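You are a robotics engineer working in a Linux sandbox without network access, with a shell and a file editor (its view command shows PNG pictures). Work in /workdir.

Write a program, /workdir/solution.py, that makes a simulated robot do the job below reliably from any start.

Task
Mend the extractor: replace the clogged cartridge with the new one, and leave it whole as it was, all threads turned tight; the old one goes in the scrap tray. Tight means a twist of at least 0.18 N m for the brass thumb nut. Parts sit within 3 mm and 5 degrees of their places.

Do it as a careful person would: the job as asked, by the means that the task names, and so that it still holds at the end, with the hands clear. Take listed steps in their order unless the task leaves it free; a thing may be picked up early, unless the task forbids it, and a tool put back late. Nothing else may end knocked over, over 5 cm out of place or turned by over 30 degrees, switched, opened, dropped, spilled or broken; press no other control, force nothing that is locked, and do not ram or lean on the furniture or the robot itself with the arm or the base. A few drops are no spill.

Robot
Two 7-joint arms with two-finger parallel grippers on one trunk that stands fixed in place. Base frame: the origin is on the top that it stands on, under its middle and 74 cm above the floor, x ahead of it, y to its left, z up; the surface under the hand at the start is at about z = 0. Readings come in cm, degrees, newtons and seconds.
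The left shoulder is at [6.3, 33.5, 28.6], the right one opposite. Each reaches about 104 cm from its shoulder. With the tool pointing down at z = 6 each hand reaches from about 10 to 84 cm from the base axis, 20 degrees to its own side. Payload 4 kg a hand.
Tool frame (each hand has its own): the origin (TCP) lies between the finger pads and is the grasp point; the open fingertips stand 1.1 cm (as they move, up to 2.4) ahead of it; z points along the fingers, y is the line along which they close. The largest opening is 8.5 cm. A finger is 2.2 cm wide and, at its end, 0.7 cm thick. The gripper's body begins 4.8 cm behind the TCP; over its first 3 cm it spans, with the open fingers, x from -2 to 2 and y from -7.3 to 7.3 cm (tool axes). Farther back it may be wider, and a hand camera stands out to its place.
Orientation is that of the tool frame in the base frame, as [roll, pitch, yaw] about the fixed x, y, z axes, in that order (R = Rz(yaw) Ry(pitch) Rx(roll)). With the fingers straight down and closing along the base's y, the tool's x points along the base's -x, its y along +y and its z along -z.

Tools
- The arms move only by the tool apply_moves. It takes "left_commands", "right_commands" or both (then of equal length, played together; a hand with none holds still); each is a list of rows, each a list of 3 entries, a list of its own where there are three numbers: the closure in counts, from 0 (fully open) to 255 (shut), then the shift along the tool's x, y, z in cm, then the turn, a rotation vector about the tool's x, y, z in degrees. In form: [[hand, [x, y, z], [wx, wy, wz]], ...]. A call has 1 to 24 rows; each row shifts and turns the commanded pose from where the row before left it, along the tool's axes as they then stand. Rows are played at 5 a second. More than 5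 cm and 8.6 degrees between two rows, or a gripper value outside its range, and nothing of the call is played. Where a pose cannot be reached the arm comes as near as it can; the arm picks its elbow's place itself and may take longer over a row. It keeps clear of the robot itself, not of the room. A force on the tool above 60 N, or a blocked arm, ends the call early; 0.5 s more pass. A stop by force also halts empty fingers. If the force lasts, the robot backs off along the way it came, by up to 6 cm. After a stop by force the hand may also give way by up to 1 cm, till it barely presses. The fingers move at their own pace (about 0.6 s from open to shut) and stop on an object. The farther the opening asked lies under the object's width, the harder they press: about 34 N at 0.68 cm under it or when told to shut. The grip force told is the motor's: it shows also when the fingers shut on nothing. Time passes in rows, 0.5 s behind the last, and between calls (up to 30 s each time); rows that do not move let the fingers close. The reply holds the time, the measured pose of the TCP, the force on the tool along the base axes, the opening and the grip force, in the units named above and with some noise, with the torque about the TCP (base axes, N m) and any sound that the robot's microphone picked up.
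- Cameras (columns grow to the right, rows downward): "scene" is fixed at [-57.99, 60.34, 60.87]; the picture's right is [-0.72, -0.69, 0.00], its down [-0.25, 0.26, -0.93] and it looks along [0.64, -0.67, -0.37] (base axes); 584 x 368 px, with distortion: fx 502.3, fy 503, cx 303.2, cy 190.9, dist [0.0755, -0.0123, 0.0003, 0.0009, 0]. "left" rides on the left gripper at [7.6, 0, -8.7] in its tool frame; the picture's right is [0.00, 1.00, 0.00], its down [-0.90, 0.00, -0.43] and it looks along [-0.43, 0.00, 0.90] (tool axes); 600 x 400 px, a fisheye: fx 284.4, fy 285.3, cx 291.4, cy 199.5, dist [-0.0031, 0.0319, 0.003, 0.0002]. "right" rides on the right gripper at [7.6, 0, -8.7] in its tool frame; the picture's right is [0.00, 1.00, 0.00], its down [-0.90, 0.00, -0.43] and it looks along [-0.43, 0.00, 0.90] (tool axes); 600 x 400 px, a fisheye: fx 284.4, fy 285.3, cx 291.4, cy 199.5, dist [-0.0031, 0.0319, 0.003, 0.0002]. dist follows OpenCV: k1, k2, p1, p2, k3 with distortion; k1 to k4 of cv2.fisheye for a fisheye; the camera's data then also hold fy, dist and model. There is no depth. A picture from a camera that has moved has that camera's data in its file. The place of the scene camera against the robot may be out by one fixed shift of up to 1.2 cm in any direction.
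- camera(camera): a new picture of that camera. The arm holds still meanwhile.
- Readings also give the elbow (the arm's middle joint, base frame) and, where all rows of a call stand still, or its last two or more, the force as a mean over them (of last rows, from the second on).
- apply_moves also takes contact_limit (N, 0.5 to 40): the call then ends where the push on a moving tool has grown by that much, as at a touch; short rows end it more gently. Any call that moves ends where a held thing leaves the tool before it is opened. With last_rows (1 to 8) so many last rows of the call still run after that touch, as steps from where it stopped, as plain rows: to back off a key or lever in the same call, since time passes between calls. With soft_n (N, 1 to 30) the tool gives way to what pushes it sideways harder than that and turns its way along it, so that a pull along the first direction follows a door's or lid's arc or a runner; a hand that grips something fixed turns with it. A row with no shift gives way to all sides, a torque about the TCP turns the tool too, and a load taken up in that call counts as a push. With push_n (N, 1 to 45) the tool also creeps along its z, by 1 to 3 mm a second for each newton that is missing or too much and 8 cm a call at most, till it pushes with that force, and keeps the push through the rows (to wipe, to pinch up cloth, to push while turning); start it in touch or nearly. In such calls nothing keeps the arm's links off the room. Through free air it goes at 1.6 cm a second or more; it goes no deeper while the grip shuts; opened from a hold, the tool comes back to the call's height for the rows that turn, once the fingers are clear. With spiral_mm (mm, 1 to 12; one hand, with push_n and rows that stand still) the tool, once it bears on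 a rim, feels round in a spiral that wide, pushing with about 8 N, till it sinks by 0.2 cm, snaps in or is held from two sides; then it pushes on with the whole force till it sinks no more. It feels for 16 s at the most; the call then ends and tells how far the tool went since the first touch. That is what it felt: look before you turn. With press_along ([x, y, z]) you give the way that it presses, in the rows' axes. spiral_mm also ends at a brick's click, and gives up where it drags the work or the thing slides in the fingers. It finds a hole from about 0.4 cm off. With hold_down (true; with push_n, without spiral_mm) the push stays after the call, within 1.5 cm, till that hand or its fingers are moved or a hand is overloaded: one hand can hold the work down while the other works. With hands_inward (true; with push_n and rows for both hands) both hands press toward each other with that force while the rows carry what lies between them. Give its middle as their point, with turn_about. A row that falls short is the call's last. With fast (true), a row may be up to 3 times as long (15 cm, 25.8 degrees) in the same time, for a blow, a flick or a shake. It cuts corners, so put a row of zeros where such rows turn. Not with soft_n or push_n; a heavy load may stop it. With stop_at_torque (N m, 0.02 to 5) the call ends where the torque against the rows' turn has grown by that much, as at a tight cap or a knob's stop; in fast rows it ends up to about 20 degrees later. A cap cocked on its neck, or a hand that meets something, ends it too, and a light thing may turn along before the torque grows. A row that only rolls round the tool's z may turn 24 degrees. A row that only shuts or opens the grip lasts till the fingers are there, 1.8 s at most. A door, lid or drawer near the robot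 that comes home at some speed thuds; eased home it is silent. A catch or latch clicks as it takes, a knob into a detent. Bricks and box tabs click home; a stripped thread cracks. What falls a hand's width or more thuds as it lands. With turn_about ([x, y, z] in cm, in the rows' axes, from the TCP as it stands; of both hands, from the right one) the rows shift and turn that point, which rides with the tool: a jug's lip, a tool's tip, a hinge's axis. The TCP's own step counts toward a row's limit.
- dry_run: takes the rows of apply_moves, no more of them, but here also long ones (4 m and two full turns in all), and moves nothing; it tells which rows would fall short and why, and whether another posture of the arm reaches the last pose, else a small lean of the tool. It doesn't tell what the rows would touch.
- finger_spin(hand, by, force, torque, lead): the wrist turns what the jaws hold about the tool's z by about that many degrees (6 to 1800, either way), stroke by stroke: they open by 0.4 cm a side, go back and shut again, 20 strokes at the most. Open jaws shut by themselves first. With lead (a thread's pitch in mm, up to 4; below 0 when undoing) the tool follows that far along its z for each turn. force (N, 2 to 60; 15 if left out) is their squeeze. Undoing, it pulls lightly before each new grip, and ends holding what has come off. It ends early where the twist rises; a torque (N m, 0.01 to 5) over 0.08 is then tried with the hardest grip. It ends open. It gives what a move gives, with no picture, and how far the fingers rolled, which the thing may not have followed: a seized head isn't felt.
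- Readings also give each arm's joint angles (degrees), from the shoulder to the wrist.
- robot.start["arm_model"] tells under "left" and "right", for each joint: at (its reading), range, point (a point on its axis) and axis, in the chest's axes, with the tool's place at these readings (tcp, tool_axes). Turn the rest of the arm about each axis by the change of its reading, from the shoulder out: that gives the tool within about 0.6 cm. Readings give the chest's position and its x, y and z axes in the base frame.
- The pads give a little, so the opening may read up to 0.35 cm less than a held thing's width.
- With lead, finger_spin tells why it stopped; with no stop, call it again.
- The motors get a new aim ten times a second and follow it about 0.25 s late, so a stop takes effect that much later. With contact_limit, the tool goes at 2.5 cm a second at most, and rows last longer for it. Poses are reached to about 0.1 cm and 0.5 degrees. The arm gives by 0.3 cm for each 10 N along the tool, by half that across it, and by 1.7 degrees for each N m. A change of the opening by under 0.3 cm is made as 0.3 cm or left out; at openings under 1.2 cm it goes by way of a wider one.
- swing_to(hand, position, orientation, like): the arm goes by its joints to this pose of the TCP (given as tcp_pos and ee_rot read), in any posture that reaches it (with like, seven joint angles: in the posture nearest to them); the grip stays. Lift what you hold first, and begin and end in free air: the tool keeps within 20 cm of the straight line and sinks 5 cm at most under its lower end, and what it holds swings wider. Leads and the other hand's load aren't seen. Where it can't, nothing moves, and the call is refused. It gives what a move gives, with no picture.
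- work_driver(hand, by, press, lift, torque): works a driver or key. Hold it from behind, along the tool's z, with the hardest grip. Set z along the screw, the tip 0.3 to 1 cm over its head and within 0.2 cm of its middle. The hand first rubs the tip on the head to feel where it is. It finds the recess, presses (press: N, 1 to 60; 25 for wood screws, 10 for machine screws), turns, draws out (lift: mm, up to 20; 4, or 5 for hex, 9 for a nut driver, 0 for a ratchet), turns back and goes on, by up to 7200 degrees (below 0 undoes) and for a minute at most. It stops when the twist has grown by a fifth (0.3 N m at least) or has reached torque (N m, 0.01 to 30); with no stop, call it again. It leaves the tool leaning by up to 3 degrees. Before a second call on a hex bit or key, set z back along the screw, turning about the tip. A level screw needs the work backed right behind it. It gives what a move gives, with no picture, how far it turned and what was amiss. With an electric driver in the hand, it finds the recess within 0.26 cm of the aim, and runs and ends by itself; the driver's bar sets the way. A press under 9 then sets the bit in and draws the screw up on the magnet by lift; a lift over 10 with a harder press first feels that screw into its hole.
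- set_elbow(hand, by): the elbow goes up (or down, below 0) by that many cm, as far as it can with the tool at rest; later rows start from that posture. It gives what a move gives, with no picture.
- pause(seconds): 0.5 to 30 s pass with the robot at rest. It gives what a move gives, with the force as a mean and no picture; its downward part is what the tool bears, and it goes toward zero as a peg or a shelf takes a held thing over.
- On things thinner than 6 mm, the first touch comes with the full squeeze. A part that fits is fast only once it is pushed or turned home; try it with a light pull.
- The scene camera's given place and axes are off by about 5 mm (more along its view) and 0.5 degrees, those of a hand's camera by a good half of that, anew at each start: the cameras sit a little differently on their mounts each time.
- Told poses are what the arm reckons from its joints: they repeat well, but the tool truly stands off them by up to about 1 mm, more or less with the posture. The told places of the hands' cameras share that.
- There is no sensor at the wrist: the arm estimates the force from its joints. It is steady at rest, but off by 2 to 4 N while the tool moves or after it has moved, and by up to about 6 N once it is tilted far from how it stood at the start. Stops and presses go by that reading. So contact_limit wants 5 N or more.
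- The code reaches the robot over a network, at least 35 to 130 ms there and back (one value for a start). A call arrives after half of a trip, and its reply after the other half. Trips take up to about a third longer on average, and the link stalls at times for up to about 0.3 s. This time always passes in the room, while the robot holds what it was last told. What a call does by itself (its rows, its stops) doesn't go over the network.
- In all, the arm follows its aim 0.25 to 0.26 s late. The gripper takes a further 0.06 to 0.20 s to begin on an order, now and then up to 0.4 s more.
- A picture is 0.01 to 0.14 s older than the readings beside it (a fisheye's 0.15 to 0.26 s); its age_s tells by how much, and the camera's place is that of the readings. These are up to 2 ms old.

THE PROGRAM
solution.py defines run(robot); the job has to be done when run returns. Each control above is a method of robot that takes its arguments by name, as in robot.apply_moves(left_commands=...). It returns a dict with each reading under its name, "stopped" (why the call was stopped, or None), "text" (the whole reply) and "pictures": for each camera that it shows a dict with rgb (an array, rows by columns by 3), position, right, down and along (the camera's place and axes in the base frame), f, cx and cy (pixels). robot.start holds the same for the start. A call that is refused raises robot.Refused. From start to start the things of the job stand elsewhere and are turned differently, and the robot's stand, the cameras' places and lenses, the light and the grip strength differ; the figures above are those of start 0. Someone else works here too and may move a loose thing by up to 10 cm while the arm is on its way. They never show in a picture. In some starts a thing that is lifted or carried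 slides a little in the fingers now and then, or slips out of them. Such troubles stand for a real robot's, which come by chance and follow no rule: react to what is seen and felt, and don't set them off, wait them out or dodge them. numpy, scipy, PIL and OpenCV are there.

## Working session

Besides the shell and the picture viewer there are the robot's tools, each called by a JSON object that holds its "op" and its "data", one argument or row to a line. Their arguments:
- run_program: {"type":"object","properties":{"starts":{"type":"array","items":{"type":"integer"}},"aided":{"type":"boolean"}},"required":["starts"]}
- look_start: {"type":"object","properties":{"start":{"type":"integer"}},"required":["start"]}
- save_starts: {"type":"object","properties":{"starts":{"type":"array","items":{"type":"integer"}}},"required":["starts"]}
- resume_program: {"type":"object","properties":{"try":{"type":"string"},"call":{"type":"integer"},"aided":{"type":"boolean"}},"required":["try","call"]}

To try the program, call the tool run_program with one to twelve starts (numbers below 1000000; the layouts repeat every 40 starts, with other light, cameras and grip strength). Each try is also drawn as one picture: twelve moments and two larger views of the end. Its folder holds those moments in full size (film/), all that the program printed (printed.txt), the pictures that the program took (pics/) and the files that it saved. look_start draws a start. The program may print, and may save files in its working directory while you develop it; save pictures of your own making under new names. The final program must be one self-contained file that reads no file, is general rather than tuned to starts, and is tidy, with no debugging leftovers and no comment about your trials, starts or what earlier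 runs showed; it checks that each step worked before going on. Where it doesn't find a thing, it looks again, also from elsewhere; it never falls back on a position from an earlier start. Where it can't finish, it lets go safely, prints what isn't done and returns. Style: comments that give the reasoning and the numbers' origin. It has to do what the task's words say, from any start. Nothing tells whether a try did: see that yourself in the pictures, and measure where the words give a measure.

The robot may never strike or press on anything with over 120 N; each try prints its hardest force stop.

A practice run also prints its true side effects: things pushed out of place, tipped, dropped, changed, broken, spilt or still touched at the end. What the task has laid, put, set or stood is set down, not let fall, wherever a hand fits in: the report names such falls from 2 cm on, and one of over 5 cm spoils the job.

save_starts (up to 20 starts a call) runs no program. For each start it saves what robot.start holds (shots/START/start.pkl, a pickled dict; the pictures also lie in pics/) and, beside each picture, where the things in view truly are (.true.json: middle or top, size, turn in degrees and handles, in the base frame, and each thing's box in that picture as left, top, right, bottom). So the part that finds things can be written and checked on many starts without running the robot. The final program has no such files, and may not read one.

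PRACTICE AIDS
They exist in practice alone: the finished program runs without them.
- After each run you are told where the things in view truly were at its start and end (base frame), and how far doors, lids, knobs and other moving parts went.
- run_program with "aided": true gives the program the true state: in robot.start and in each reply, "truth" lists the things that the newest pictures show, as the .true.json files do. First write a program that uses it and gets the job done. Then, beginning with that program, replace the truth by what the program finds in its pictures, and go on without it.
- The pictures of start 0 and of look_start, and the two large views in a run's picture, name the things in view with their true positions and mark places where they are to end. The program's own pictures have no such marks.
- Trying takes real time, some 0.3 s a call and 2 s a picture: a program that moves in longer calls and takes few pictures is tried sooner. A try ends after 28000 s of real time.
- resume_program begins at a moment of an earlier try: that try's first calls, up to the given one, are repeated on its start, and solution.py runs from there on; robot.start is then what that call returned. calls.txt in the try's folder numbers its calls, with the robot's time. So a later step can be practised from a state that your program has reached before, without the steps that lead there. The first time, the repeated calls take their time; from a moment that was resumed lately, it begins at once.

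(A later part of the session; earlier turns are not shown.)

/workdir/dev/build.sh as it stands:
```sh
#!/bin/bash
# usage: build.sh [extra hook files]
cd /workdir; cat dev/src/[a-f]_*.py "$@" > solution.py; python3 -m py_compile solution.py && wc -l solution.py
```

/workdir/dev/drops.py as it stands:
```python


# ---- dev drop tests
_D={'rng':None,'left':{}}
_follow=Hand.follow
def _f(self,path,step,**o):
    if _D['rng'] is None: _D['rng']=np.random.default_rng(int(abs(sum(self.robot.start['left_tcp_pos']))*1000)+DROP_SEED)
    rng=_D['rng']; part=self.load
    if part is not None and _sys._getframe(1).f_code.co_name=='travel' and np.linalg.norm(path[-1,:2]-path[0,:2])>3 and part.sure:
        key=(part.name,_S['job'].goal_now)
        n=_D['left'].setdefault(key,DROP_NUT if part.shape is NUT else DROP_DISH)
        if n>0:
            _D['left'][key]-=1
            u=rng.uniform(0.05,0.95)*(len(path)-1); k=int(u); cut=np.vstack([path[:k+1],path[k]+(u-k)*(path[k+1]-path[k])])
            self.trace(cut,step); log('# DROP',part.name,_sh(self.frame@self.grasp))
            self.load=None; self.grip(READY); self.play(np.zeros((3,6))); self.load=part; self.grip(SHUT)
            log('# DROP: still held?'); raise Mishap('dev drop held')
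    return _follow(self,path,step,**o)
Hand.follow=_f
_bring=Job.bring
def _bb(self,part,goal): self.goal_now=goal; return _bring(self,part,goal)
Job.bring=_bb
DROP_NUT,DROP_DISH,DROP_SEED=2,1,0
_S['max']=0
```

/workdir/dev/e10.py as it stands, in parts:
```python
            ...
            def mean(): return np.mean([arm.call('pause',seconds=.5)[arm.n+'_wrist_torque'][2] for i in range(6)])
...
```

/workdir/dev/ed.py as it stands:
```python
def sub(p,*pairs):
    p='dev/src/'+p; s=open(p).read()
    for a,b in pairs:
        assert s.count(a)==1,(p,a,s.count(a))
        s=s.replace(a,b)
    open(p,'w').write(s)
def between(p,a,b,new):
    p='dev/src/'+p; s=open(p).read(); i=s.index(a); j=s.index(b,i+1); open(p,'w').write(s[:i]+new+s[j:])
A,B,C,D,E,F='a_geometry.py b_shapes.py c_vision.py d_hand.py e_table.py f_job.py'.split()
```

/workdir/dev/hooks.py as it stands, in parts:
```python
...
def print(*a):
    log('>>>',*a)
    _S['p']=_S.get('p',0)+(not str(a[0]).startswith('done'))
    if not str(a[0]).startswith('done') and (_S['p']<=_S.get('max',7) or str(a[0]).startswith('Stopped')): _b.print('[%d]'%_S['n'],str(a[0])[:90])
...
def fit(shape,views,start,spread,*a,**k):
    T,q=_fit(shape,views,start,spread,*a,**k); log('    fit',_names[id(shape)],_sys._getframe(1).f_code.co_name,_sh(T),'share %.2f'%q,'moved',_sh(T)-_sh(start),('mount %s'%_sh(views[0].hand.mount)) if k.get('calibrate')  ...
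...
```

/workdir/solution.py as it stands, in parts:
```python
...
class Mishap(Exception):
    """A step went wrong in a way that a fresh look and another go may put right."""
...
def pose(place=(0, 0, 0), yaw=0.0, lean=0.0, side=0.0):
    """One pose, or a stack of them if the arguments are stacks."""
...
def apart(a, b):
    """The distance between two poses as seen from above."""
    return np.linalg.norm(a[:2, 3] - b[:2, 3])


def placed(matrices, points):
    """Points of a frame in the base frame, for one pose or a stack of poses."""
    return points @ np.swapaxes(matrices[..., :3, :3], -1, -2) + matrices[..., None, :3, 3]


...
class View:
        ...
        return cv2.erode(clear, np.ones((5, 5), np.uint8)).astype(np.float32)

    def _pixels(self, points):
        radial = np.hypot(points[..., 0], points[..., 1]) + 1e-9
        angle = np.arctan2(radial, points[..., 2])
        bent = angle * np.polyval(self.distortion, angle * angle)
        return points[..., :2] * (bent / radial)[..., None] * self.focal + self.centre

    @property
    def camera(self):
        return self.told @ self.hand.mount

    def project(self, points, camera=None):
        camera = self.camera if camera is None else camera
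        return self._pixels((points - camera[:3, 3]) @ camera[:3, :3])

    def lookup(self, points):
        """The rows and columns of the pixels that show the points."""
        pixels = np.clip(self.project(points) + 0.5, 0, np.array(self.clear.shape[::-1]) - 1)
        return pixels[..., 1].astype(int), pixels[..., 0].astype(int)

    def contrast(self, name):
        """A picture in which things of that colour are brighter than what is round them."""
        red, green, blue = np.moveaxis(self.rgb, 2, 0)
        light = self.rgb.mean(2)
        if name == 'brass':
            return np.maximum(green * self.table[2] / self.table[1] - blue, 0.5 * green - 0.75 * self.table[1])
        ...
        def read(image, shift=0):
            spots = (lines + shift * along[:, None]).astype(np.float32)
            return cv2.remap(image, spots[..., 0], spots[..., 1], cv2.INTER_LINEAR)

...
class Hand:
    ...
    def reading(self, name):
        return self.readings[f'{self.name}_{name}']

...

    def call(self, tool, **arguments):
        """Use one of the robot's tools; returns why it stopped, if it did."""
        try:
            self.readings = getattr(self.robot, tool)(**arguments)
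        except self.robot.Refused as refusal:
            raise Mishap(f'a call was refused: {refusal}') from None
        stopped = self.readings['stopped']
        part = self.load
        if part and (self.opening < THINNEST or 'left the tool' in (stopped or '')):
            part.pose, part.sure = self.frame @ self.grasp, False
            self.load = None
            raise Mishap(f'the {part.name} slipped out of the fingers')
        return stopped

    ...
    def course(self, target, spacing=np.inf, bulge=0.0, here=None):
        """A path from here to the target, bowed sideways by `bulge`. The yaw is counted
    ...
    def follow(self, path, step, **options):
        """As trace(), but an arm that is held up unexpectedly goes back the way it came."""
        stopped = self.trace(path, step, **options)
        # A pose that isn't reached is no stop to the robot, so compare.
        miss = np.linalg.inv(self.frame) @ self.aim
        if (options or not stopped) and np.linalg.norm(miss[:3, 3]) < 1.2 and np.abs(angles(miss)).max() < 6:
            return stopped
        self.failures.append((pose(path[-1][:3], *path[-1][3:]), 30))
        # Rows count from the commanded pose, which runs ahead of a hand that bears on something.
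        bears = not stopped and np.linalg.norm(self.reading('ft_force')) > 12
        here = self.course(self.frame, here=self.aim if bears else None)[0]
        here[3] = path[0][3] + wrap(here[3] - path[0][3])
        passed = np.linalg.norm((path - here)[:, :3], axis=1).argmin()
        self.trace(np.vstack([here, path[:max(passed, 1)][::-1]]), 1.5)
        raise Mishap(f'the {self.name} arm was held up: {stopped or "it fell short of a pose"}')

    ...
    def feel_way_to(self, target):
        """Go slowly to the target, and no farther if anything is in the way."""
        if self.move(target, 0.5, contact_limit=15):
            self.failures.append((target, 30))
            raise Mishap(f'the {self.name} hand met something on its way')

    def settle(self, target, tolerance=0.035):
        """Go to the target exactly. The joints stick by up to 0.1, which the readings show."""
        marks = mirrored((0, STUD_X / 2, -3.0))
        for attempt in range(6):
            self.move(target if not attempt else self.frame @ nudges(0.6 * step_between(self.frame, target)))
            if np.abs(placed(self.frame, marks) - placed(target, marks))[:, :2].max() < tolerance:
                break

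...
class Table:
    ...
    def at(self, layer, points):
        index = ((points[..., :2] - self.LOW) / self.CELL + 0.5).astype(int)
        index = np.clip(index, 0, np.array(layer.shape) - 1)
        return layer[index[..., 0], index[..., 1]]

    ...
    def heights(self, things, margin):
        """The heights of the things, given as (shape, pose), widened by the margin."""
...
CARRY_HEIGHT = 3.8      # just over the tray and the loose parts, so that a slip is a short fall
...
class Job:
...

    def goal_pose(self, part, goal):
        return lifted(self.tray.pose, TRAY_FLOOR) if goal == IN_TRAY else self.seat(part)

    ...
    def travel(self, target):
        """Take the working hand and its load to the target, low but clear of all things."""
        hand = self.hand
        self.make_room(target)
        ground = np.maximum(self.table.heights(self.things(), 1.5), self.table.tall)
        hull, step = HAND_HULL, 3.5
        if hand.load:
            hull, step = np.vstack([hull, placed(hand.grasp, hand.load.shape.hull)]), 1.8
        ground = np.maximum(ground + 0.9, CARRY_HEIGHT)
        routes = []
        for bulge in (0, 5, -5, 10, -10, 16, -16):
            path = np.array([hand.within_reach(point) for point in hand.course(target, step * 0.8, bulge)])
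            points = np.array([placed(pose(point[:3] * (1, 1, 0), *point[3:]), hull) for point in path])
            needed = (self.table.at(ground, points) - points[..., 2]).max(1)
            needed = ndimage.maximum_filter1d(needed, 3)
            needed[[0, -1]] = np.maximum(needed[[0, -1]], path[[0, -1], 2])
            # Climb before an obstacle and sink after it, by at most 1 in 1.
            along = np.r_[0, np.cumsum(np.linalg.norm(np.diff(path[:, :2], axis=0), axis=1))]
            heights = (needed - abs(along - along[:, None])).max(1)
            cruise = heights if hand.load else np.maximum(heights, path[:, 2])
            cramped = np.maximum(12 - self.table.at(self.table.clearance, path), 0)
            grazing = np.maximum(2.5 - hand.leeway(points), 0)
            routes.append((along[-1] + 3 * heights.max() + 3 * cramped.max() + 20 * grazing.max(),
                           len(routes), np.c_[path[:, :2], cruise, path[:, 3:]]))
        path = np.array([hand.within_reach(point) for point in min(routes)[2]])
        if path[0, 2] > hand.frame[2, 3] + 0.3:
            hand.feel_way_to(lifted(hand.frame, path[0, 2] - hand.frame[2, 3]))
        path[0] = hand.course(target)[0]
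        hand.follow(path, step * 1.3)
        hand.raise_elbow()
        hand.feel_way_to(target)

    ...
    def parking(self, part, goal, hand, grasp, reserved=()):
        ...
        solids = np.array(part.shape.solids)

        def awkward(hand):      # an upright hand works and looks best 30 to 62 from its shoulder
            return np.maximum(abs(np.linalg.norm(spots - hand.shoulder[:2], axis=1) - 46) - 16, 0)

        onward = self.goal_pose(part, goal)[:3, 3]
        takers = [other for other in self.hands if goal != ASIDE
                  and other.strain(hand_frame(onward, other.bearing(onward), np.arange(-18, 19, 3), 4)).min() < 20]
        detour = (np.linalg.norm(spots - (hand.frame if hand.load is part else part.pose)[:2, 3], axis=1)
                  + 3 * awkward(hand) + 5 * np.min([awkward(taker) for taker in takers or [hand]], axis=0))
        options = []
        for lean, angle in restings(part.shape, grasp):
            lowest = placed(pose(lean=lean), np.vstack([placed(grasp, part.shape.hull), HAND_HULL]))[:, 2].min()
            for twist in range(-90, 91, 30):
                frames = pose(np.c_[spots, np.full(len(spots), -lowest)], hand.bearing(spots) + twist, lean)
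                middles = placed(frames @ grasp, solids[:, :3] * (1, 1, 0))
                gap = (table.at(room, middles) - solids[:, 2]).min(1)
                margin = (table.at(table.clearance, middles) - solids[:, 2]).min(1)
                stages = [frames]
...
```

```bash
cd /workdir && python3 dev/att.py 0: runs/027_start8 runs/027_start13 runs/027_start30 | cut -c1-170
```

```text
== runs/027_start8
 !done: find things
48 first  t0/0 @30.0,-34.2,7.0 e0.1 pick r-3.1,0. !slip
182 first  t0/0 @30.0,-34.2,7.5 e0.1 pick r-3.,0. aside DROP
232 first  t0/0 @32.8,-40.3,0.8 e0.1 !done: put first nut on table
236 second t0/0 @30.0,-15.8,7.0 e0.1 pick r35.6,0. aside DROP
382 second t0/0 @26.0,-6.4,0.8 e0.1 !done: put second nut on table
386 grille t0/0 @30.0,-25.0,6.9 e0.1 pick r0,0 aside DROP
429 grille t8/8 @24.6,-1.5,2.1 e0.1 pick r0,8 aside
455 grille t0/0 @26.0,5.0,1.2 e0.1 !done: put grille on table
459 prefil t0/0 @30.0,-25.0,4.5 e0.1 pick r18.2,0. aside DROP
501 prefil t10/11 @29.4,-41.8,2.2 e0.1 pick r180,2 aside
526 prefil t0/0 @40.8,-48.7,1.1 e0.1 !done: put prefilter on table
530 old ca t0/0 @30.0,-25.0,1.9 e0.1 pick r18.2,2. DROP
573 old ca t65/0 @29.4,-27.4,7.2 e9.0 pick l180,-36 !old cartridge is no longer where it
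623 old ca t1/0 @29.4,-27.4,7.2 e0.2 pick r13.3,0.
653 old ca t0/0 @21.1,-55.6,1.9 e0.1 !done: put old cartridge in scrap
660 new ca t0/0 @21.2,20.7,1.5 e0.2 pick r74.2,2. insert DROP
706 new ca t10/10 @27.6,-9.8,2.5 e0.1 pick l0,10 insert !slip
751 new ca t0/0 @13.7,-5.4,1.5 e0.1 pick l-78.5,0. insert
779 new ca t0/0 @30.0,-25.0,1.9 e0.1 !done: put new cartridge in its place
785 prefil t0/0 @40.8,-48.7,1.1 e0.1 pick r-24.4,0. insert DROP
829 prefil t18/18 @29.6,-31.3,7.7 e0.1 pick l180,-18 insert
863 prefil t0/0 @29.9,-25.1,4.5 e0.2 !done: put prefilter in its place
867 grille t0/0 @26.0,5.0,1.2 e0.1 pick l180,0 insert DROP
912 grille t7/7 @26.5,-0.3,2.1 e0.1 pick l180,-6 insert
943 grille t0/0 @30.0,-25.0,6.9 e0.1 !done: put grille in its place
949 first  t0/0 @32.8,-40.4,0.8 e0.1 pick r-15.5,0. insert DROP
994 first  t180/180 @29.2,-37.8,0.8 e0.1 pick r-71.9,20. aside
1048 first  t90/90 @11.4,-78.3,1.2 e0.1 pick r0,20 aside
1099 first  t0/0 @8.6,-79.6,0.8 e0.1 pick r-86.8,0. insert DROP
1143 first  t0/180 @17.1,-54.3,2.4 e0.2 pick r-62.6,12. !fingers met something above firs
1178 first  t0/180 @17.1,-54.3,2.4 e0.2 pick r-122.6,12. aside !first nut finds nothing level to res aside !first nut finds nothing level to res
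1229 first  t41/180 @11.0,-73.7,2.0 e1.0 pick r180,-22 !fingers met something above firs
1264 first  t41/180 @10.9,-73.6,2.0 e1.0 pick r0,22 !fingers met something above firs
1297 first  t41/180 @10.9,-73.5,2.0 e1.0 pick r180,0 !fingers met something above firs
1332 first  t41/180 @10.9,-73.5,2.0 e1.0 pick r0,22 !fingers met something above firs
1365 first  t41/180 @10.8,-73.5,2.0 e1.0 pick r180,-22 !fingers met something above firs
1401 first  t41/180 @10.8,-73.4,2.0 e1.0 pick r0,-10 !fingers met something above firs
1436 first  t41/180 @10.8,-73.5,2.0 e1.0 pick r180,2 !fingers met something above firs
1470 first  t41/180 @10.8,-73.5,2.0 e1.0 pick r0,0 !fingers met something above firs
1503 first  t41/180 @10.8,-73.5,2.0 e1.0 pick r0,22 !fingers met something above firs
1536 first  t180/180 @10.7,-73.4,2.0 e0.1 pick r-83.4,20. aside !first nut finds nothing level to res aside !first nut finds nothing level to res
1600 first  t0/180 @30.5,-74.9,2.0 e1.3 pick r30.3,4. !right arm was held up: it fell short
1610 first  t0/180 @30.5,-74.9,2.0 e1.3 pick r60.3,6. !right arm was held up: it fell short
1619 first  t0/180 @30.5,-74.9,2.0 e1.3 pick r-149.7,2. !first nut is no longer where it was
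1655 first  t0/180 @30.5,-74.9,2.0 e1.3 pick r60.2,18. !right arm was held up: it fell short !Stopped: first nut can't be put in i !right arm was held up: it fell short !
== runs/027_start13
 !done: find things
48 first  t0/0 @35.0,-39.2,7.0 e0.2 pick r-12.2,0. aside DROP
195 first  t0/0 @41.6,-49.6,0.8 e0.1 !done: put first nut on table
199 second t0/0 @35.0,-20.8,7.0 e0.2 pick r22.8,0. aside DROP
345 second t0/0 @42.5,-17.4,0.8 e0.1 !done: put second nut on table
349 grille t0/0 @35.0,-30.0,6.9 e0.1 pick r0,0 aside DROP
391 grille t0/0 @32.3,-9.7,1.2 e0.2 !done: put grille on table
395 prefil t0/0 @35.0,-30.0,4.5 e0.1 pick r5.9,0. aside DROP
439 prefil t0/0 @21.6,-54.0,4.1 e0.1 pick r-53.6,0. aside
463 prefil t0/0 @12.5,-68.6,1.1 e0.1 !done: put prefilter on table
467 old ca t0/0 @35.0,-30.0,1.9 e0.2 pick r5.8,0. DROP
510 old ca t60/15 @34.9,-33.6,7.5 e9.6 pick l180,-28 !old cartridge is no longer where it
563 old ca t60/15 @34.9,-33.6,7.5 e10.9 pick l180,-36 !old cartridge is no longer where it
598 old ca t73/15 @34.9,-33.6,7.5 e9.1 pick l180,-28 !left arm was held up: it fell short
634 old ca t15/15 @34.9,-33.6,7.5 e0.1 pick r0,14 aside
679 old ca t0/0 @39.7,-74.6,1.5 e0.1 pick r-51.1,0.
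706 old ca t0/0 @31.0,-57.0,1.9 e0.2 !done: put old cartridge in scrap
711 new ca t0/0 @26.1,8.9,1.5 e0.1 pick r64.5,0. insert DROP
754 new ca t0/0 @26.6,6.2,1.5 e0.1 pick r62.3,0. insert
793 new ca t0/0 @35.1,-30.1,1.9 e0.2 !done: put new cartridge in its place
797 prefil t0/0 @12.5,-68.6,1.1 e0.1 pick r-79.6,0. insert DROP
840 prefil t19/19 @19.7,-50.5,2.9 e0.1 pick r180,6 aside
866 prefil t0/0 @12.4,-64.7,1.1 e0.1 pick r-78.6,0. insert
901 prefil t0/0 @35.1,-30.0,4.5 e0.2 !done: put prefilter in its place
905 grille t0/0 @32.3,-9.7,1.2 e0.2 pick r180,0 insert DROP
950 grille t0/0 @32.2,-11.0,1.2 e0.1 pick r180,0 insert
980 grille t0/0 @35.0,-30.0,6.9 e0.2 !done: put grille in its place
984 first  t0/0 @41.6,-49.6,0.8 e0.1 pick r-25.1,0. insert DROP
1034 first  t90/180 @36.0,-38.9,1.2 e0.7 pick r150,36 aside
1086 first  t180/180 @11.3,-73.0,0.8 e0.1 pick r-82.6,20. aside
1140 first  t90/90 @12.3,-73.5,1.2 e0.1 pick r0,20 aside
1192 first  t0/0 @13.5,-74.8,0.8 e0.1 pick r-80.,0. insert DROP
1237 first  t90/90 @24.5,-53.7,1.6 e0.6 pick r0,30 !fingers met something above firs
1271 first  t90/90 @24.5,-53.7,1.6 e0.3 pick r180,0 !fingers met something above firs
1309 first  t90/90 @24.5,-53.7,1.6 e0.6 pick r0,30 !fingers met something above firs
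1341 first  t90/90 @24.5,-53.7,1.6 e0.3 pick r180,0 !fingers met something above firs
1375 first  t90/90 @24.5,-53.7,1.6 e0.7 pick r0,32 !fingers met something above firs
1407 first  t90/90 @24.5,-53.7,1.6 e0.6 pick r0,30 !fingers met something above firs
1439 first  t90/90 @24.5,-53.7,1.6 e0.7 pick r0,30 !fingers met something above firs
1471 first  t90/90 @24.5,-53.7,1.6 e0.6 pick r270,20 !fingers met something above firs
1504 first  t90/90 @24.5,-53.7,1.6 e0.7 pick r90,-20 !fingers met something above firs
1538 first  t90/90 @24.5,-53.7,1.6 e0.7 pick r270,0 !fingers met something above firs
1571 first  t90/90 @24.5,-53.7,1.6 e0.6 pick r90,0 !fingers met something above firs
1604 first  t90/90 @24.5,-53.7,1.6 e0.7 pick r30,0 !fingers met something above firs
1638 first  t90/90 @24.5,-53.7,1.6 e0.6 pick r0,30 !fingers met something above firs
1673 first  t90/90 @24.5,-53.7,1.6 e0.7 pick r240,-22 !fingers met something above firs
1707 first  t90/90 @24.5,-53.7,1.6 e0.8 pick r90,32 aside !slip !Stopped: first nut can't be put in i
== runs/027_start30
 !done: find things
47 first  t0/0 @35.0,-39.2,7.0 e0.1 pick r-12.2,0. aside DROP
198 first  t0/0 @37.5,-45.1,0.8 e0.1 !done: put first nut on table
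202 second t0/0 @35.0,-20.8,7.0 e0.2 pick r22.5,0. aside DROP
348 second t0/0 @30.3,-14.3,0.8 e0.2 !done: put second nut on table
352 grille t0/0 @35.0,-30.0,6.9 e0.1 pick r0,0 aside DROP
395 grille t12/12 @34.8,-25.1,7.7 e0.1 pick r180,-12 aside
420 grille t0/0 @35.1,0.7,1.2 e0.2 !done: put grille on table
424 prefil t0/0 @35.0,-30.0,4.5 e0.1 pick r5.7,0. aside DROP
467 prefil t14/14 @28.4,-10.9,2.9 e0.1 pick r0,14 aside
492 prefil t0/0 @20.0,7.9,1.1 e0.1 !done: put prefilter on table
496 old ca t0/0 @35.0,-30.0,1.9 e0.1 pick r5.8,0. DROP
540 old ca t41/41 @30.6,-42.3,4.9 e0.1 pick r180,-2 aside
566 old ca t0/0 @11.8,-69.3,1.5 e0.1 pick r-80.8,0.
599 old ca t0/0 @28.8,-57.2,1.9 e0.1 !done: put old cartridge in scrap
622 new ca t0/0 @17.0,-12.5,1.5 e0.1 pick l-76.3,0. insert DROP
666 new ca t1/0 @34.9,-30.0,1.9 e0.0 !done: put new cartridge in its place
670 prefil t0/0 @20.0,7.9,1.1 e0.1 pick l-60.7,0. insert DROP
718 prefil t8/8 @26.5,-9.0,1.9 e0.1 pick l180,-8 insert
746 prefil t0/0 @35.0,-30.1,4.5 e0.1 !done: put prefilter in its place
750 grille t0/0 @35.1,0.7,1.2 e0.1 pick l180,0 insert DROP
795 grille t4/5 @35.1,-4.1,1.9 e0.1 pick r180,0 insert
823 grille t0/0 @35.0,-30.1,6.9 e0.1 !done: put grille in its place
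827 first  t0/0 @37.5,-45.1,0.8 e0.1 pick r-21.,0. insert DROP
873 first  t180/180 @38.9,-47.7,0.8 e0.1 pick r-24.1,20. aside
924 first  t90/90 @18.7,-79.7,1.2 e0.1 pick r0,20 aside
975 first  t0/0 @17.7,-81.3,0.8 e0.2 pick r-76.3,0. insert DROP
1018 first  t90/90 @31.9,-53.8,2.8 e0.2 pick r0,0 !fingers met something above firs
1053 first  t90/90 @31.9,-53.8,2.8 e0.3 pick r180,0 !fingers met something above firs
1088 first  t90/90 @31.9,-53.8,2.8 e0.3 pick r0,22 !fingers met something above firs
1121 first  t90/90 @32.0,-53.8,2.8 e0.3 pick r0,20 !fingers met something above firs
1154 first  t90/90 @32.0,-53.8,2.8 e0.1 pick r90,0 aside !first nut finds nothing level to res aside !first nut finds nothing level to res
1208 first  t90/90 @12.2,-93.7,2.4 e1.2 pick r0,18 !fingers met something above firs
1242 first  t90/90 @12.3,-93.8,2.4 e1.2 pick r180,-32 !fingers met something above firs
1275 first  t90/90 @12.5,-93.6,2.4 e1.2 pick r0,20 !fingers met something above firs
1308 first  t90/90 @12.6,-93.6,2.4 e1.2 pick r180,-32 !fingers met something above firs
1344 first  t90/90 @12.8,-93.6,2.4 e1.2 pick r0,20 !fingers met something above firs
1377 first  t90/90 @12.9,-93.6,2.4 e1.2 pick r180,0 !fingers met something above firs
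1410 first  t90/90 @12.9,-93.7,2.4 e1.2 pick r180,-32 !fingers met something above firs
1443 first  t90/90 @13.2,-93.6,2.4 e1.2 pick r90,0 aside !slip
1483 first  t90/90 @12.7,-93.7,2.4 e1.2 pick r270,0 aside
1535 first  t90/90 @6.4,-68.4,2.4 e1.2 pick r180,0 !fingers met something above firs
1568 first  t90/90 @6.4,-68.4,2.4 e1.2 pick r90,0 aside !Stopped: first nut can't be put in i
```

```bash
cd /workdir && grep -n -A14 "^  1178 LOOK" runs/027_start8/log.txt | grep -v climb | cut -c1-200 | head -3; for a in "8 1185 1195" "13 1712 1728" "30 1160 1172"; do set -- $a; echo == $1; awk -v a=$2 -v b=$3 '$1+0>=a && $1+0<=b' runs/027_start$1/log.txt | cut -c1-190; done; grep -n "60 N\|above 60\|overload" runs/027_start13/log.txt | cut -c1-330 | head
```

```text
2109:  1178 LOOK right
== 8
  1185 r apply n1 c130  t1807 [  16.9   -54.73    4.26 -123.     12.     -0.1 ] F [-2.4, -0.3, -0.7] Mz -0.14 w 4.18 0.0 el65 q567 -25 24 -24 
  1186 r apply n1 c255  t1812 [  16.9   -54.72    4.29 -123.     12.1     0.  ] F [-0.8, -0.7, 0.6] Mz -0.12 w 2.77 37.8 el65 q567 -25 24 -24 
  1187 r apply n2 c255 ['contact_limit'] t1813 [  16.96  -54.73    4.97 -123.     12.     -0.2 ] F [-1.7, -0.3, -3.7] Mz -0.31 w 2.77 38.0 el66 q567 -24 25 -25 
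  1188 r apply n1 c255  t1814 [  16.96  -54.73    4.95 -123.     12.     -0.2 ] F [-1.6, -0.4, -3.5] Mz -0.29 w 2.77 37.7 el66 q567 -24 25 -25 
  1189 LOOK right
  1190 r apply n5 c255 ['contact_limit'] t1817 [  16.89  -54.77    7.14 -123.     12.     -0.2 ] F [-0.3, 0.8, -4.2] Mz -0.39 w 2.77 37.8 el67 q567 -21 30 -28 
  1191 r apply n10 c255  t1820 [ 10.98 -66.94   6.76 -81.3   12.3    0.5 ] F [-1.8, 1.6, 2.5] Mz -0.19 w 2.77 38.0 el63 q567 -2 45 3 
  1192 r apply n1 c255 ['contact_limit'] t1820 [ 11.01 -67.     6.71 -81.5   12.2    0.2 ] F [-2.9, 2.6, 6.1] Mz -0.2 w 2.77 38.1 el63 q567 -2 45 3 
  1193 r apply n1 c255  t1821 [ 11.01 -67.02   6.7  -81.5   12.1    0.2 ] F [-2.6, 2.3, 5.9] Mz -0.21 w 2.77 38.0 el63 q567 -2 45 3 
  1194 LOOK right
  1195 r apply n8 c255 ['contact_limit'] t1823 [ 11.   -67.51   4.82 -81.5   11.3    1.7 ] F [-3.1, -1.2, 1.6] Mz -0.43 w 2.95 38.0 el62 q567 -4 42 5 ["stopped in row 8 (right hand): the for
== 13
  1712 r apply n1 c130  t2435 [ 26.55 -50.46   8.04  52.8   32.    -0.1 ] F [1.1, -0.1, -0.5] Mz -0.05 w 4.16 0.0 el64 q567 49 47 15 
  1713 r apply n1 c130  t2436 [ 26.44 -50.52   7.92  53.5   32.     0.4 ] F [1.8, -0.9, 0.2] Mz -0.16 w 4.16 0.0 el64 q567 50 46 16 
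  1714 r apply n17 c130 ['contact_limit'] t2440 [ 25.01 -52.5    4.07  53.1   32.1   -0.3 ] F [1.4, 0.4, 2.2] Mz -0.21 w 4.16 0.6 el62 q567 61 38 6 ["stopped in row 17 (right hand): the forc
  1715 r apply n1 c130  t2441 [ 25.   -52.5    4.04  53.    32.1   -0.4 ] F [2.3, 1.0, 11.9] Mz -0.15 w 4.2 1.0 el61 q567 61 38 6 
  1716 r apply n1 c130  t2442 [ 25.07 -52.62   4.    53.4   31.9   -0.5 ] F [3.1, 2.2, 14.9] Mz -0.07 w 4.25 2.0 el62 q567 62 38 6 
  1717 r apply n1 c130  t2443 [ 25.09 -52.66   3.95  53.1   31.8   -1.  ] F [6.1, 1.8, 18.5] Mz -0.08 w 4.29 4.1 el62 q567 62 37 5 
  1718 r apply n1 c130  t2443 [ 25.09 -52.65   3.96  53.2   32.1   -0.5 ] F [6.5, 0.4, 21.0] Mz -0.14 w 4.31 4.9 el61 q567 61 38 6 
  1719 r apply n1 c130  t2444 [ 25.08 -52.65   3.95  53.1   31.8   -0.5 ] F [8.4, 0.9, 26.9] Mz -0.1 w 4.36 5.8 el61 q567 62 37 6 
  1720 r apply n1 c130  t2445 [ 25.07 -52.65   3.94  52.9   32.    -0.6 ] F [8.8, 0.2, 28.8] Mz -0.02 w 4.36 7.0 el61 q567 62 38 6 
  1721 r apply n1 c255  t2446 [ 24.47 -52.51   4.3   50.9   32.    -1.6 ] F [1.5, 0.4, 4.7] Mz -0.43 w 2.24 39.3 el62 q567 61 37 4 ['stops so far: 1, the hardest at 60 N', 'stopped in row 1 
  1722 r apply n2 c255 ['contact_limit'] t2447 [ 24.51 -52.51   4.97  51.5   32.4   -0.7 ] F [1.2, -1.4, 1.7] Mz -0.19 w 1.28 40.0 el62 q567 59 39 7 ['stops so far: 1, the hardest at 60 N']
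  1723 r apply n1 c255  t2448 [ 24.47 -52.51   4.99  51.4   32.4   -0.8 ] F [1.0, -1.8, 1.6] Mz -0.21 w 1.28 39.5 el62 q567 59 39 7 ['stops so far: 1, the hardest at 60 N']
  1724 LOOK right
  1725 r apply n6 c255 ['contact_limit'] t2452 [ 24.5  -52.54   7.68  51.7   32.2   -0.7 ] F [1.8, -1.2, -1.8] Mz -0.19 w 1.03 39.4 el64 q567 54 43 14 ['stops so far: 1, the hardest at 60 N'
  1726 r apply n17 c255  t2456 [  7.99 -70.05   7.59   3.     0.5    0.2 ] F [2.5, 0.8, 3.0] Mz -0.15 w 0.44 36.6 el65 q567 16 33 74 ['stops so far: 1, the hardest at 60 N']
  1727 r apply n1 c130  t2457 [  7.98 -70.06   7.43   3.     0.1   -0.1 ] F [1.4, -1.0, 1.1] Mz -0.11 w 4.2 0.1 el65 q567 16 32 74 ['stops so far: 1, the hardest at 60 N']
  1728 r apply n7 c130  t2458 [  7.99 -70.03  13.99   3.     0.1   -0.2 ] F [0.4, -1.3, -1.3] Mz -0.2 w 4.2 0.0 el67 q567 12 44 78 ['stops so far: 1, the hardest at 60 N']
== 30
  1160 r apply n1 c130  t1679 [ 32.1  -53.95   9.61 -10.8    0.1    0.2 ] F [1.7, 0.9, 2.5] Mz -0.06 w 4.16 0.1 el66 q567 20 34 8 
  1161 r apply n17 c130 ['contact_limit'] t1683 [ 32.06 -54.     4.72 -11.3   -0.1    0.  ] F [0.8, 2.3, 1.2] Mz 0.11 w 4.16 0.0 el64 q567 27 25 1 
  1162 r apply n1 c130  t1684 [ 32.03 -54.     4.62 -10.8   -0.1   -0.1 ] F [1.1, 1.3, 1.2] Mz 0.23 w 4.16 0.0 el64 q567 27 24 1 
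  1163 r apply n1 c255  t1689 [ 32.04 -54.     4.64 -10.7   -0.2   -0.1 ] F [1.4, 1.0, 2.3] Mz 0.06 w 1.92 38.6 el64 q567 27 24 1 
  1164 r apply n4 c255 ['contact_limit'] t1690 [ 32.05 -53.96   6.05 -10.8   -0.2    0.  ] F [1.1, 1.0, -0.3] Mz -0.03 w 1.92 38.0 el65 q567 25 27 3 
  1165 r apply n1 c255  t1691 [ 32.05 -53.96   6.02 -10.8   -0.2    0.1 ] F [1.1, 0.9, -0.3] Mz -0.01 w 1.92 37.9 el65 q567 25 27 3 
  1166 LOOK right
  1167 r apply n3 c255 ['contact_limit'] t1694 [ 32.04 -53.97   7.45 -10.8   -0.2    0.1 ] F [1.1, 1.4, -0.2] Mz -0.14 w 1.92 38.5 el66 q567 23 30 5 
  1168 r apply n21 c255  t1699 [ 15.56 -79.02   7.01  11.5    0.1    0.3 ] F [2.0, 1.6, -1.2] Mz -0.05 w 1.92 37.8 el59 q567 30 47 64 
  1169 r apply n1 c255 ['contact_limit'] t1700 [ 15.55 -79.     6.97  12.    -0.1   -0.1 ] F [1.8, 2.8, 0.3] Mz 0.02 w 1.92 38.1 el59 q567 30 46 64 
  1170 r apply n1 c255  t1700 [ 15.56 -79.01   6.98  12.    -0.1   -0.1 ] F [1.9, 2.8, 0.3] Mz 0.03 w 1.92 37.8 el59 q567 30 46 64 
  1171 LOOK right
  1172 r apply n8 c255 ['contact_limit'] t1702 [ 15.49 -79.06   4.2   12.    -0.1   -0.1 ] F [-0.3, 1.6, 5.2] Mz -0.13 w 1.92 37.2 el58 q567 32 42 63 
3275:  1721 r apply n1 c255  t2446 [ 24.47 -52.51   4.3   50.9   32.    -1.6 ] F [1.5, 0.4, 4.7] Mz -0.43 w 2.24 39.3 el62 q567 61 37 4 ['stops so far: 1, the hardest at 60 N', 'stopped in row 1 (right hand): the force on the tool passed its limit at 60 N (the readings are from after the stop); the commanded pose is now the me']
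3276:  1722 r apply n2 c255 ['contact_limit'] t2447 [ 24.51 -52.51   4.97  51.5   32.4   -0.7 ] F [1.2, -1.4, 1.7] Mz -0.19 w 1.28 40.0 el62 q567 59 39 7 ['stops so far: 1, the hardest at 60 N']
3277:  1723 r apply n1 c255  t2448 [ 24.47 -52.51   4.99  51.4   32.4   -0.8 ] F [1.0, -1.8, 1.6] Mz -0.21 w 1.28 39.5 el62 q567 59 39 7 ['stops so far: 1, the hardest at 60 N']
3283:  1725 r apply n6 c255 ['contact_limit'] t2452 [ 24.5  -52.54   7.68  51.7   32.2   -0.7 ] F [1.8, -1.2, -1.8] Mz -0.19 w 1.03 39.4 el64 q567 54 43 14 ['stops so far: 1, the hardest at 60 N']
3284:  1726 r apply n17 c255  t2456 [  7.99 -70.05   7.59   3.     0.5    0.2 ] F [2.5, 0.8, 3.0] Mz -0.15 w 0.44 36.6 el65 q567 16 33 74 ['stops so far: 1, the hardest at 60 N']
3287:  1727 r apply n1 c130  t2457 [  7.98 -70.06   7.43   3.     0.1   -0.1 ] F [1.4, -1.0, 1.1] Mz -0.11 w 4.2 0.1 el65 q567 16 32 74 ['stops so far: 1, the hardest at 60 N']
3288:  1728 r apply n7 c130  t2458 [  7.99 -70.03  13.99   3.     0.1   -0.2 ] F [0.4, -1.3, -1.3] Mz -0.2 w 4.2 0.0 el67 q567 12 44 78 ['stops so far: 1, the hardest at 60 N']
3291:  1729 r apply n1 c130  t2459 [  7.99 -70.04  14.04   3.     0.1   -0.2 ] F [0.5, -1.3, -1.2] Mz -0.2 w 4.2 0.0 el67 q567 12 44 78 ['stops so far: 1, the hardest at 60 N']
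3292:  1730 r apply n4 c130  t2461 [  8.03 -70.03  17.01   3.     0.1   -0.2 ] F [0.6, -1.0, -1.4] Mz -0.26 w 4.2 0.1 el68 q567 10 50 80 ['stops so far: 1, the hardest at 60 N']
3294:  1731 r apply n4 c130  t2462 [  8.04 -70.08  33.13   3.1    0.1    0.  ] F [0.8, -0.4, -1.6] Mz -0.33 w 4.2 0.1 el70 q567 4 79 85 ['stops so far: 1, the hardest at 60 N']
```

```bash
cd /workdir && python3 dev/att.py 0: runs/027_start{6,19,24,37,39} | grep -v "t0/0.*done\|^ !done" | grep -v "t0/0 .* e0.[012] pick [^!]*DROP$" | cut -c1-150
```

```text
== runs/027_start6
213 second t0/0 @35.0,29.2,7.0 e0.1 pick l-7.5,0. aside !slip
356 second t180/180 @36.7,37.9,0.8 e0.1 pick l-51.1,20. aside
409 second t90/90 @37.4,57.2,1.2 e0.1 pick l0,20 aside
506 grille t24/24 @38.1,3.1,4.0 e0.1 pick l0,24 aside
582 prefil t3/4 @22.6,13.4,1.5 e0.1 pick l-49.8,2. aside
659 old ca t18/17 @27.0,1.6,3.3 e0.1 pick l0,18
713 old ca t4/0 @18.1,-14.6,1.9 e0.2 !done: put old cartridge in scrap
760 new ca t2/2 @21.3,24.0,1.7 e0.1 pick r75.,0. insert
867 prefil t10/10 @33.8,18.8,6.7 e0.1 pick r0,10 insert
944 grille t0/0 @37.9,-2.7,1.2 e0.1 pick l180,0 insert
1072 first  t90/90 @21.3,-0.3,1.2 e0.2 pick l0,20 aside
1125 first  t0/0 @17.9,1.2,0.8 e0.1 pick l-69.6,0. insert !slip
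1167 first  t180/180 @24.7,5.7,0.8 e0.1 pick l-55.6,20. aside !slip
1209 first  t180/180 @24.9,5.8,0.8 e0.1 pick l-55.3,20. aside
1261 first  t90/90 @40.7,-18.2,1.2 e0.1 pick r0,18 aside
== runs/027_start19
222 second t0/0 @25.0,29.2,7.0 e0.3 pick r72.8,0. aside DROP
368 second t0/0 @26.4,14.0,7.0 e0.3 pick r66.3,0. aside
460 grille t7/7 @23.4,17.3,7.8 e0.3 pick r0,6 aside
533 prefil t22/22 @24.8,19.9,5.3 e0.2 pick r0,22 aside
604 old ca t4/4 @17.5,7.4,1.9 e0.2 pick r74.,0.
685 new ca t0/0 @24.5,44.6,1.5 e0.1 pick l32.,8. insert
769 prefil t4/3 @12.3,14.1,1.5 e0.2 pick r82.1,0. insert
852 grille t11/12 @32.7,-7.8,2.9 e0.1 pick r0,10 insert
900 first  t0/0 @26.3,7.7,0.8 e0.2 pick r93.3,0. !first nut sits askew in fingers aside
995 first  t180/180 @22.6,6.6,0.8 e0.2 pick l-57.7,20. aside
1051 first  t90/90 @11.5,65.9,1.2 e0.1 pick l0,20 aside
1389 second t0/0 @25.1,27.1,7.0 e0.3 pick r72.2,0. aside
1478 second t0/0 @25.3,25.3,7.0 e0.3 pick r71.6,0. aside
== runs/027_start24
49 first  t0/0 @35.0,-39.2,7.0 e0.1 pick r-12.1,0. aside !slip
349 grille t0/0 @35.0,-30.0,6.9 e0.1 pick r0,0 aside DROP DROP !dev drop held aside
394 grille t5/5 @30.5,-13.0,2.0 e0.0 pick r180,0 aside !grille finds nothing level to rest o aside
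481 prefil t12/12 @37.6,-46.4,2.3 e0.1 pick r180,-8 aside
510 old ca t0/0 @35.0,-30.0,1.9 e0.1 pick r5.9,0. !slip
548 old ca t1/0 @35.0,-30.0,1.9 e0.1 pick r5.9,0. DROP
593 old ca t66/22 @27.9,-52.6,3.6 e4.6 pick r180,-36 !old cartridge is no longer where it
623 old ca t19/22 @27.9,-52.6,3.6 e0.2 pick r0,20
716 new ca t0/0 @28.9,-14.1,1.5 e0.1 pick r39.6,0. insert
791 prefil t17/17 @35.8,-35.2,7.5 e0.1 pick l180,-16 insert
907 grille t7/6 @34.7,-26.9,7.9 e0.0 pick r180,-6 insert
988 first  t0/0 @38.4,-45.0,0.8 e0.1 pick r-20.3,0. insert !slip
1032 first  t41/173 @41.4,-38.4,1.3 e0.3 pick r180,14 aside
1077 first  t180/180 @33.4,-44.7,0.8 e0.1 pick r-53.1,20. aside
1130 first  t90/90 @12.8,-88.9,1.2 e0.1 pick r0,20 aside
1419 second t90/90 @47.7,-8.0,1.2 e0.1 pick r180,-36 aside
1467 second t180/0 @42.3,-3.2,0.8 e0.1 pick r9.4,20. aside
== runs/027_start37
499 old ca t7/7 @23.9,-0.4,4.1 e0.2 pick l180,-6
576 new ca t9/9 @41.4,35.3,2.3 e0.1 pick l0,8 insert
610 prefil t0/0 @25.3,3.5,1.1 e0.1 pick l-56.6,0. insert DROP DROP !dev drop held aside
642 prefil t0/0 @35.1,42.5,1.1 e0.1 pick l18.2,0. insert
719 grille t7/8 @36.7,0.9,2.2 e0.1 pick l180,-6 insert
1106 second t180/180 @30.9,37.7,0.8 e0.1 pick l10.8,20. aside
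1155 second t90/90 @25.4,60.2,1.2 e0.1 pick l0,20 aside
1248 second t90/90 @29.4,47.2,1.2 e0.1 pick l0,18 aside
== runs/027_start39
347 second t180/180 @31.1,-10.3,0.8 e0.2 pick r42.3,20. aside
403 second t90/90 @11.1,12.9,1.2 e0.2 pick r0,20 aside
551 prefil t9/10 @32.6,-40.6,2.0 e0.2 pick r180,-8 aside !prefilter sits askew in fingers aside
654 old ca t13/12 @25.6,-42.3,2.7 e0.2 pick r180,6
752 new ca t3/3 @18.6,-11.9,1.8 e0.1 pick l-74.2,0. insert
832 prefil t10/10 @39.8,-36.8,2.1 e0.3 pick r0,0 aside
862 prefil t0/0 @34.9,-49.2,1.1 e0.2 pick r-29.1,0. insert
942 grille t0/1 @28.7,-6.8,1.4 e0.3 pick r180,0 !grille is no longer where it was
973 grille t1/1 @28.7,-6.8,1.4 e0.2 pick l180,0 insert
1349 second t180/180 @12.5,13.0,0.8 e0.2 pick r51.9,20. aside
1405 second t90/90 @13.6,19.5,1.2 e0.3 pick r0,18 aside
```

```bash
cd /workdir && cat > /tmp/e.py <<'EOF'
exec(open('dev/ed.py').read())
sub(D,("""            if np.abs(placed(self.frame, marks) - placed(target, marks))[:, :2].max() < tolerance:
""","""            if self.bears:
                raise self.mishap('hand bears on something', target)
            if np.abs(placed(self.frame, marks) - placed(target, marks))[:, :2].max() < tolerance:
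"""),
("""    def call(self, tool, **arguments):""","""    @property
    def bears(self):
        \"\"\"Whether the hand presses on something: a free one reads up to 10 N.\"\"\"
        return np.linalg.norm(self.reading('ft_force')) > 12

    def mishap(self, text, where):
        \"\"\"The Mishap for a pose that didn't work out; others are preferred to it from now on.\"\"\"
        self.failures.append((where, 30))
        return Mishap(f'the {self.name} {text}')

    def call(self, tool, **arguments):"""),
("""        self.failures.append((pose(path[-1][:3], *path[-1][3:]), 30))
""",""),
("""        bears = not stopped and np.linalg.norm(self.reading('ft_force')) > 12
        here = self.course(self.frame, here=self.aim if bears else None)[0]
""","""        here = self.course(self.frame, here=self.aim if self.bears else None)[0]
"""),
("""        raise Mishap(f'the {self.name} arm was held up: {stopped or "it fell short of a pose"}')""",
"""        raise self.mishap(f'arm was held up: {stopped or "it fell short of a pose"}',
                          pose(path[-1][:3], *path[-1][3:]))"""),
("""            self.failures.append((target, 30))
            raise Mishap(f'the {self.name} hand met something on its way')""",
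"""            raise self.mishap('hand met something on its way', target)"""))
sub(F,("""    def goal_pose(self, part, goal):""","""    def pitfalls(self, part):
        \"\"\"A map of where the part had better not be carried. A nut that slipped out over
        the tray or a dish would lie where the fingers hardly fit.\"\"\"
        hollow = [(thing.shape, thing.pose) for thing in (self.tray, self.new, self.old, self.prefilter)
                  if part in self.nuts and apart(thing.pose, self.extractor.pose) > 3]
        return self.table.heights(hollow, 3) > 0

    def goal_pose(self, part, goal):"""),
("""        ground = np.maximum(ground + 0.9, CARRY_HEIGHT)
""","""        ground, pitfalls = np.maximum(ground + 0.9, CARRY_HEIGHT), self.pitfalls(hand.load)
"""),
("""            routes.append((along[-1] + 3 * heights.max() + 3 * cramped.max() + 20 * grazing.max(),
                           len(routes), np.c_[path[:, :2], cruise, path[:, 3:]]))""",
"""            length = along[-1] * (1 + 3 * self.table.at(pitfalls, path).mean())
            routes.append((length + 3 * heights.max() + 3 * cramped.max() + 20 * grazing.max(),
                           len(routes), np.c_[path[:, :2], cruise, path[:, 3:]]))"""),
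("""        detour = (np.linalg.norm(spots - (hand.frame if hand.load is part else part.pose)[:2, 3], axis=1)
                  + 3 * awkward(hand) + 5 * np.min([awkward(taker) for taker in takers or [hand]], axis=0))
""","""        here = (hand.frame if hand.load is part else part.pose)[:2, 3]
        risk = table.at(self.pitfalls(part), np.linspace(spots, [[here], [onward[:2]]], 20)).mean(0)
        detour = (np.linalg.norm(spots - here, axis=1) + 100 * risk.sum(0)
                  + 3 * awkward(hand) + 5 * np.min([awkward(taker) for taker in takers or [hand]], axis=0))
"""))
EOF
python3 /tmp/e.py; python3 - <<'EOF'
import numpy as np
s=np.random.rand(5,2); print(np.linspace(s,[[np.zeros(2)],[np.ones(2)]],20).shape)
EOF
sed -i 's/^DROP_NUT,DROP_DISH,DROP_SEED=.*/DROP_NUT,DROP_DISH,DROP_SEED=2,0,1/' dev/drops.py; bash dev/build.sh dev/hooks.py; python3 -m pyflakes solution.py 2>&1 | head
```

```text
(20, 2, 5, 2)
1769 solution.py
python3.13: No module named pyflakes
```

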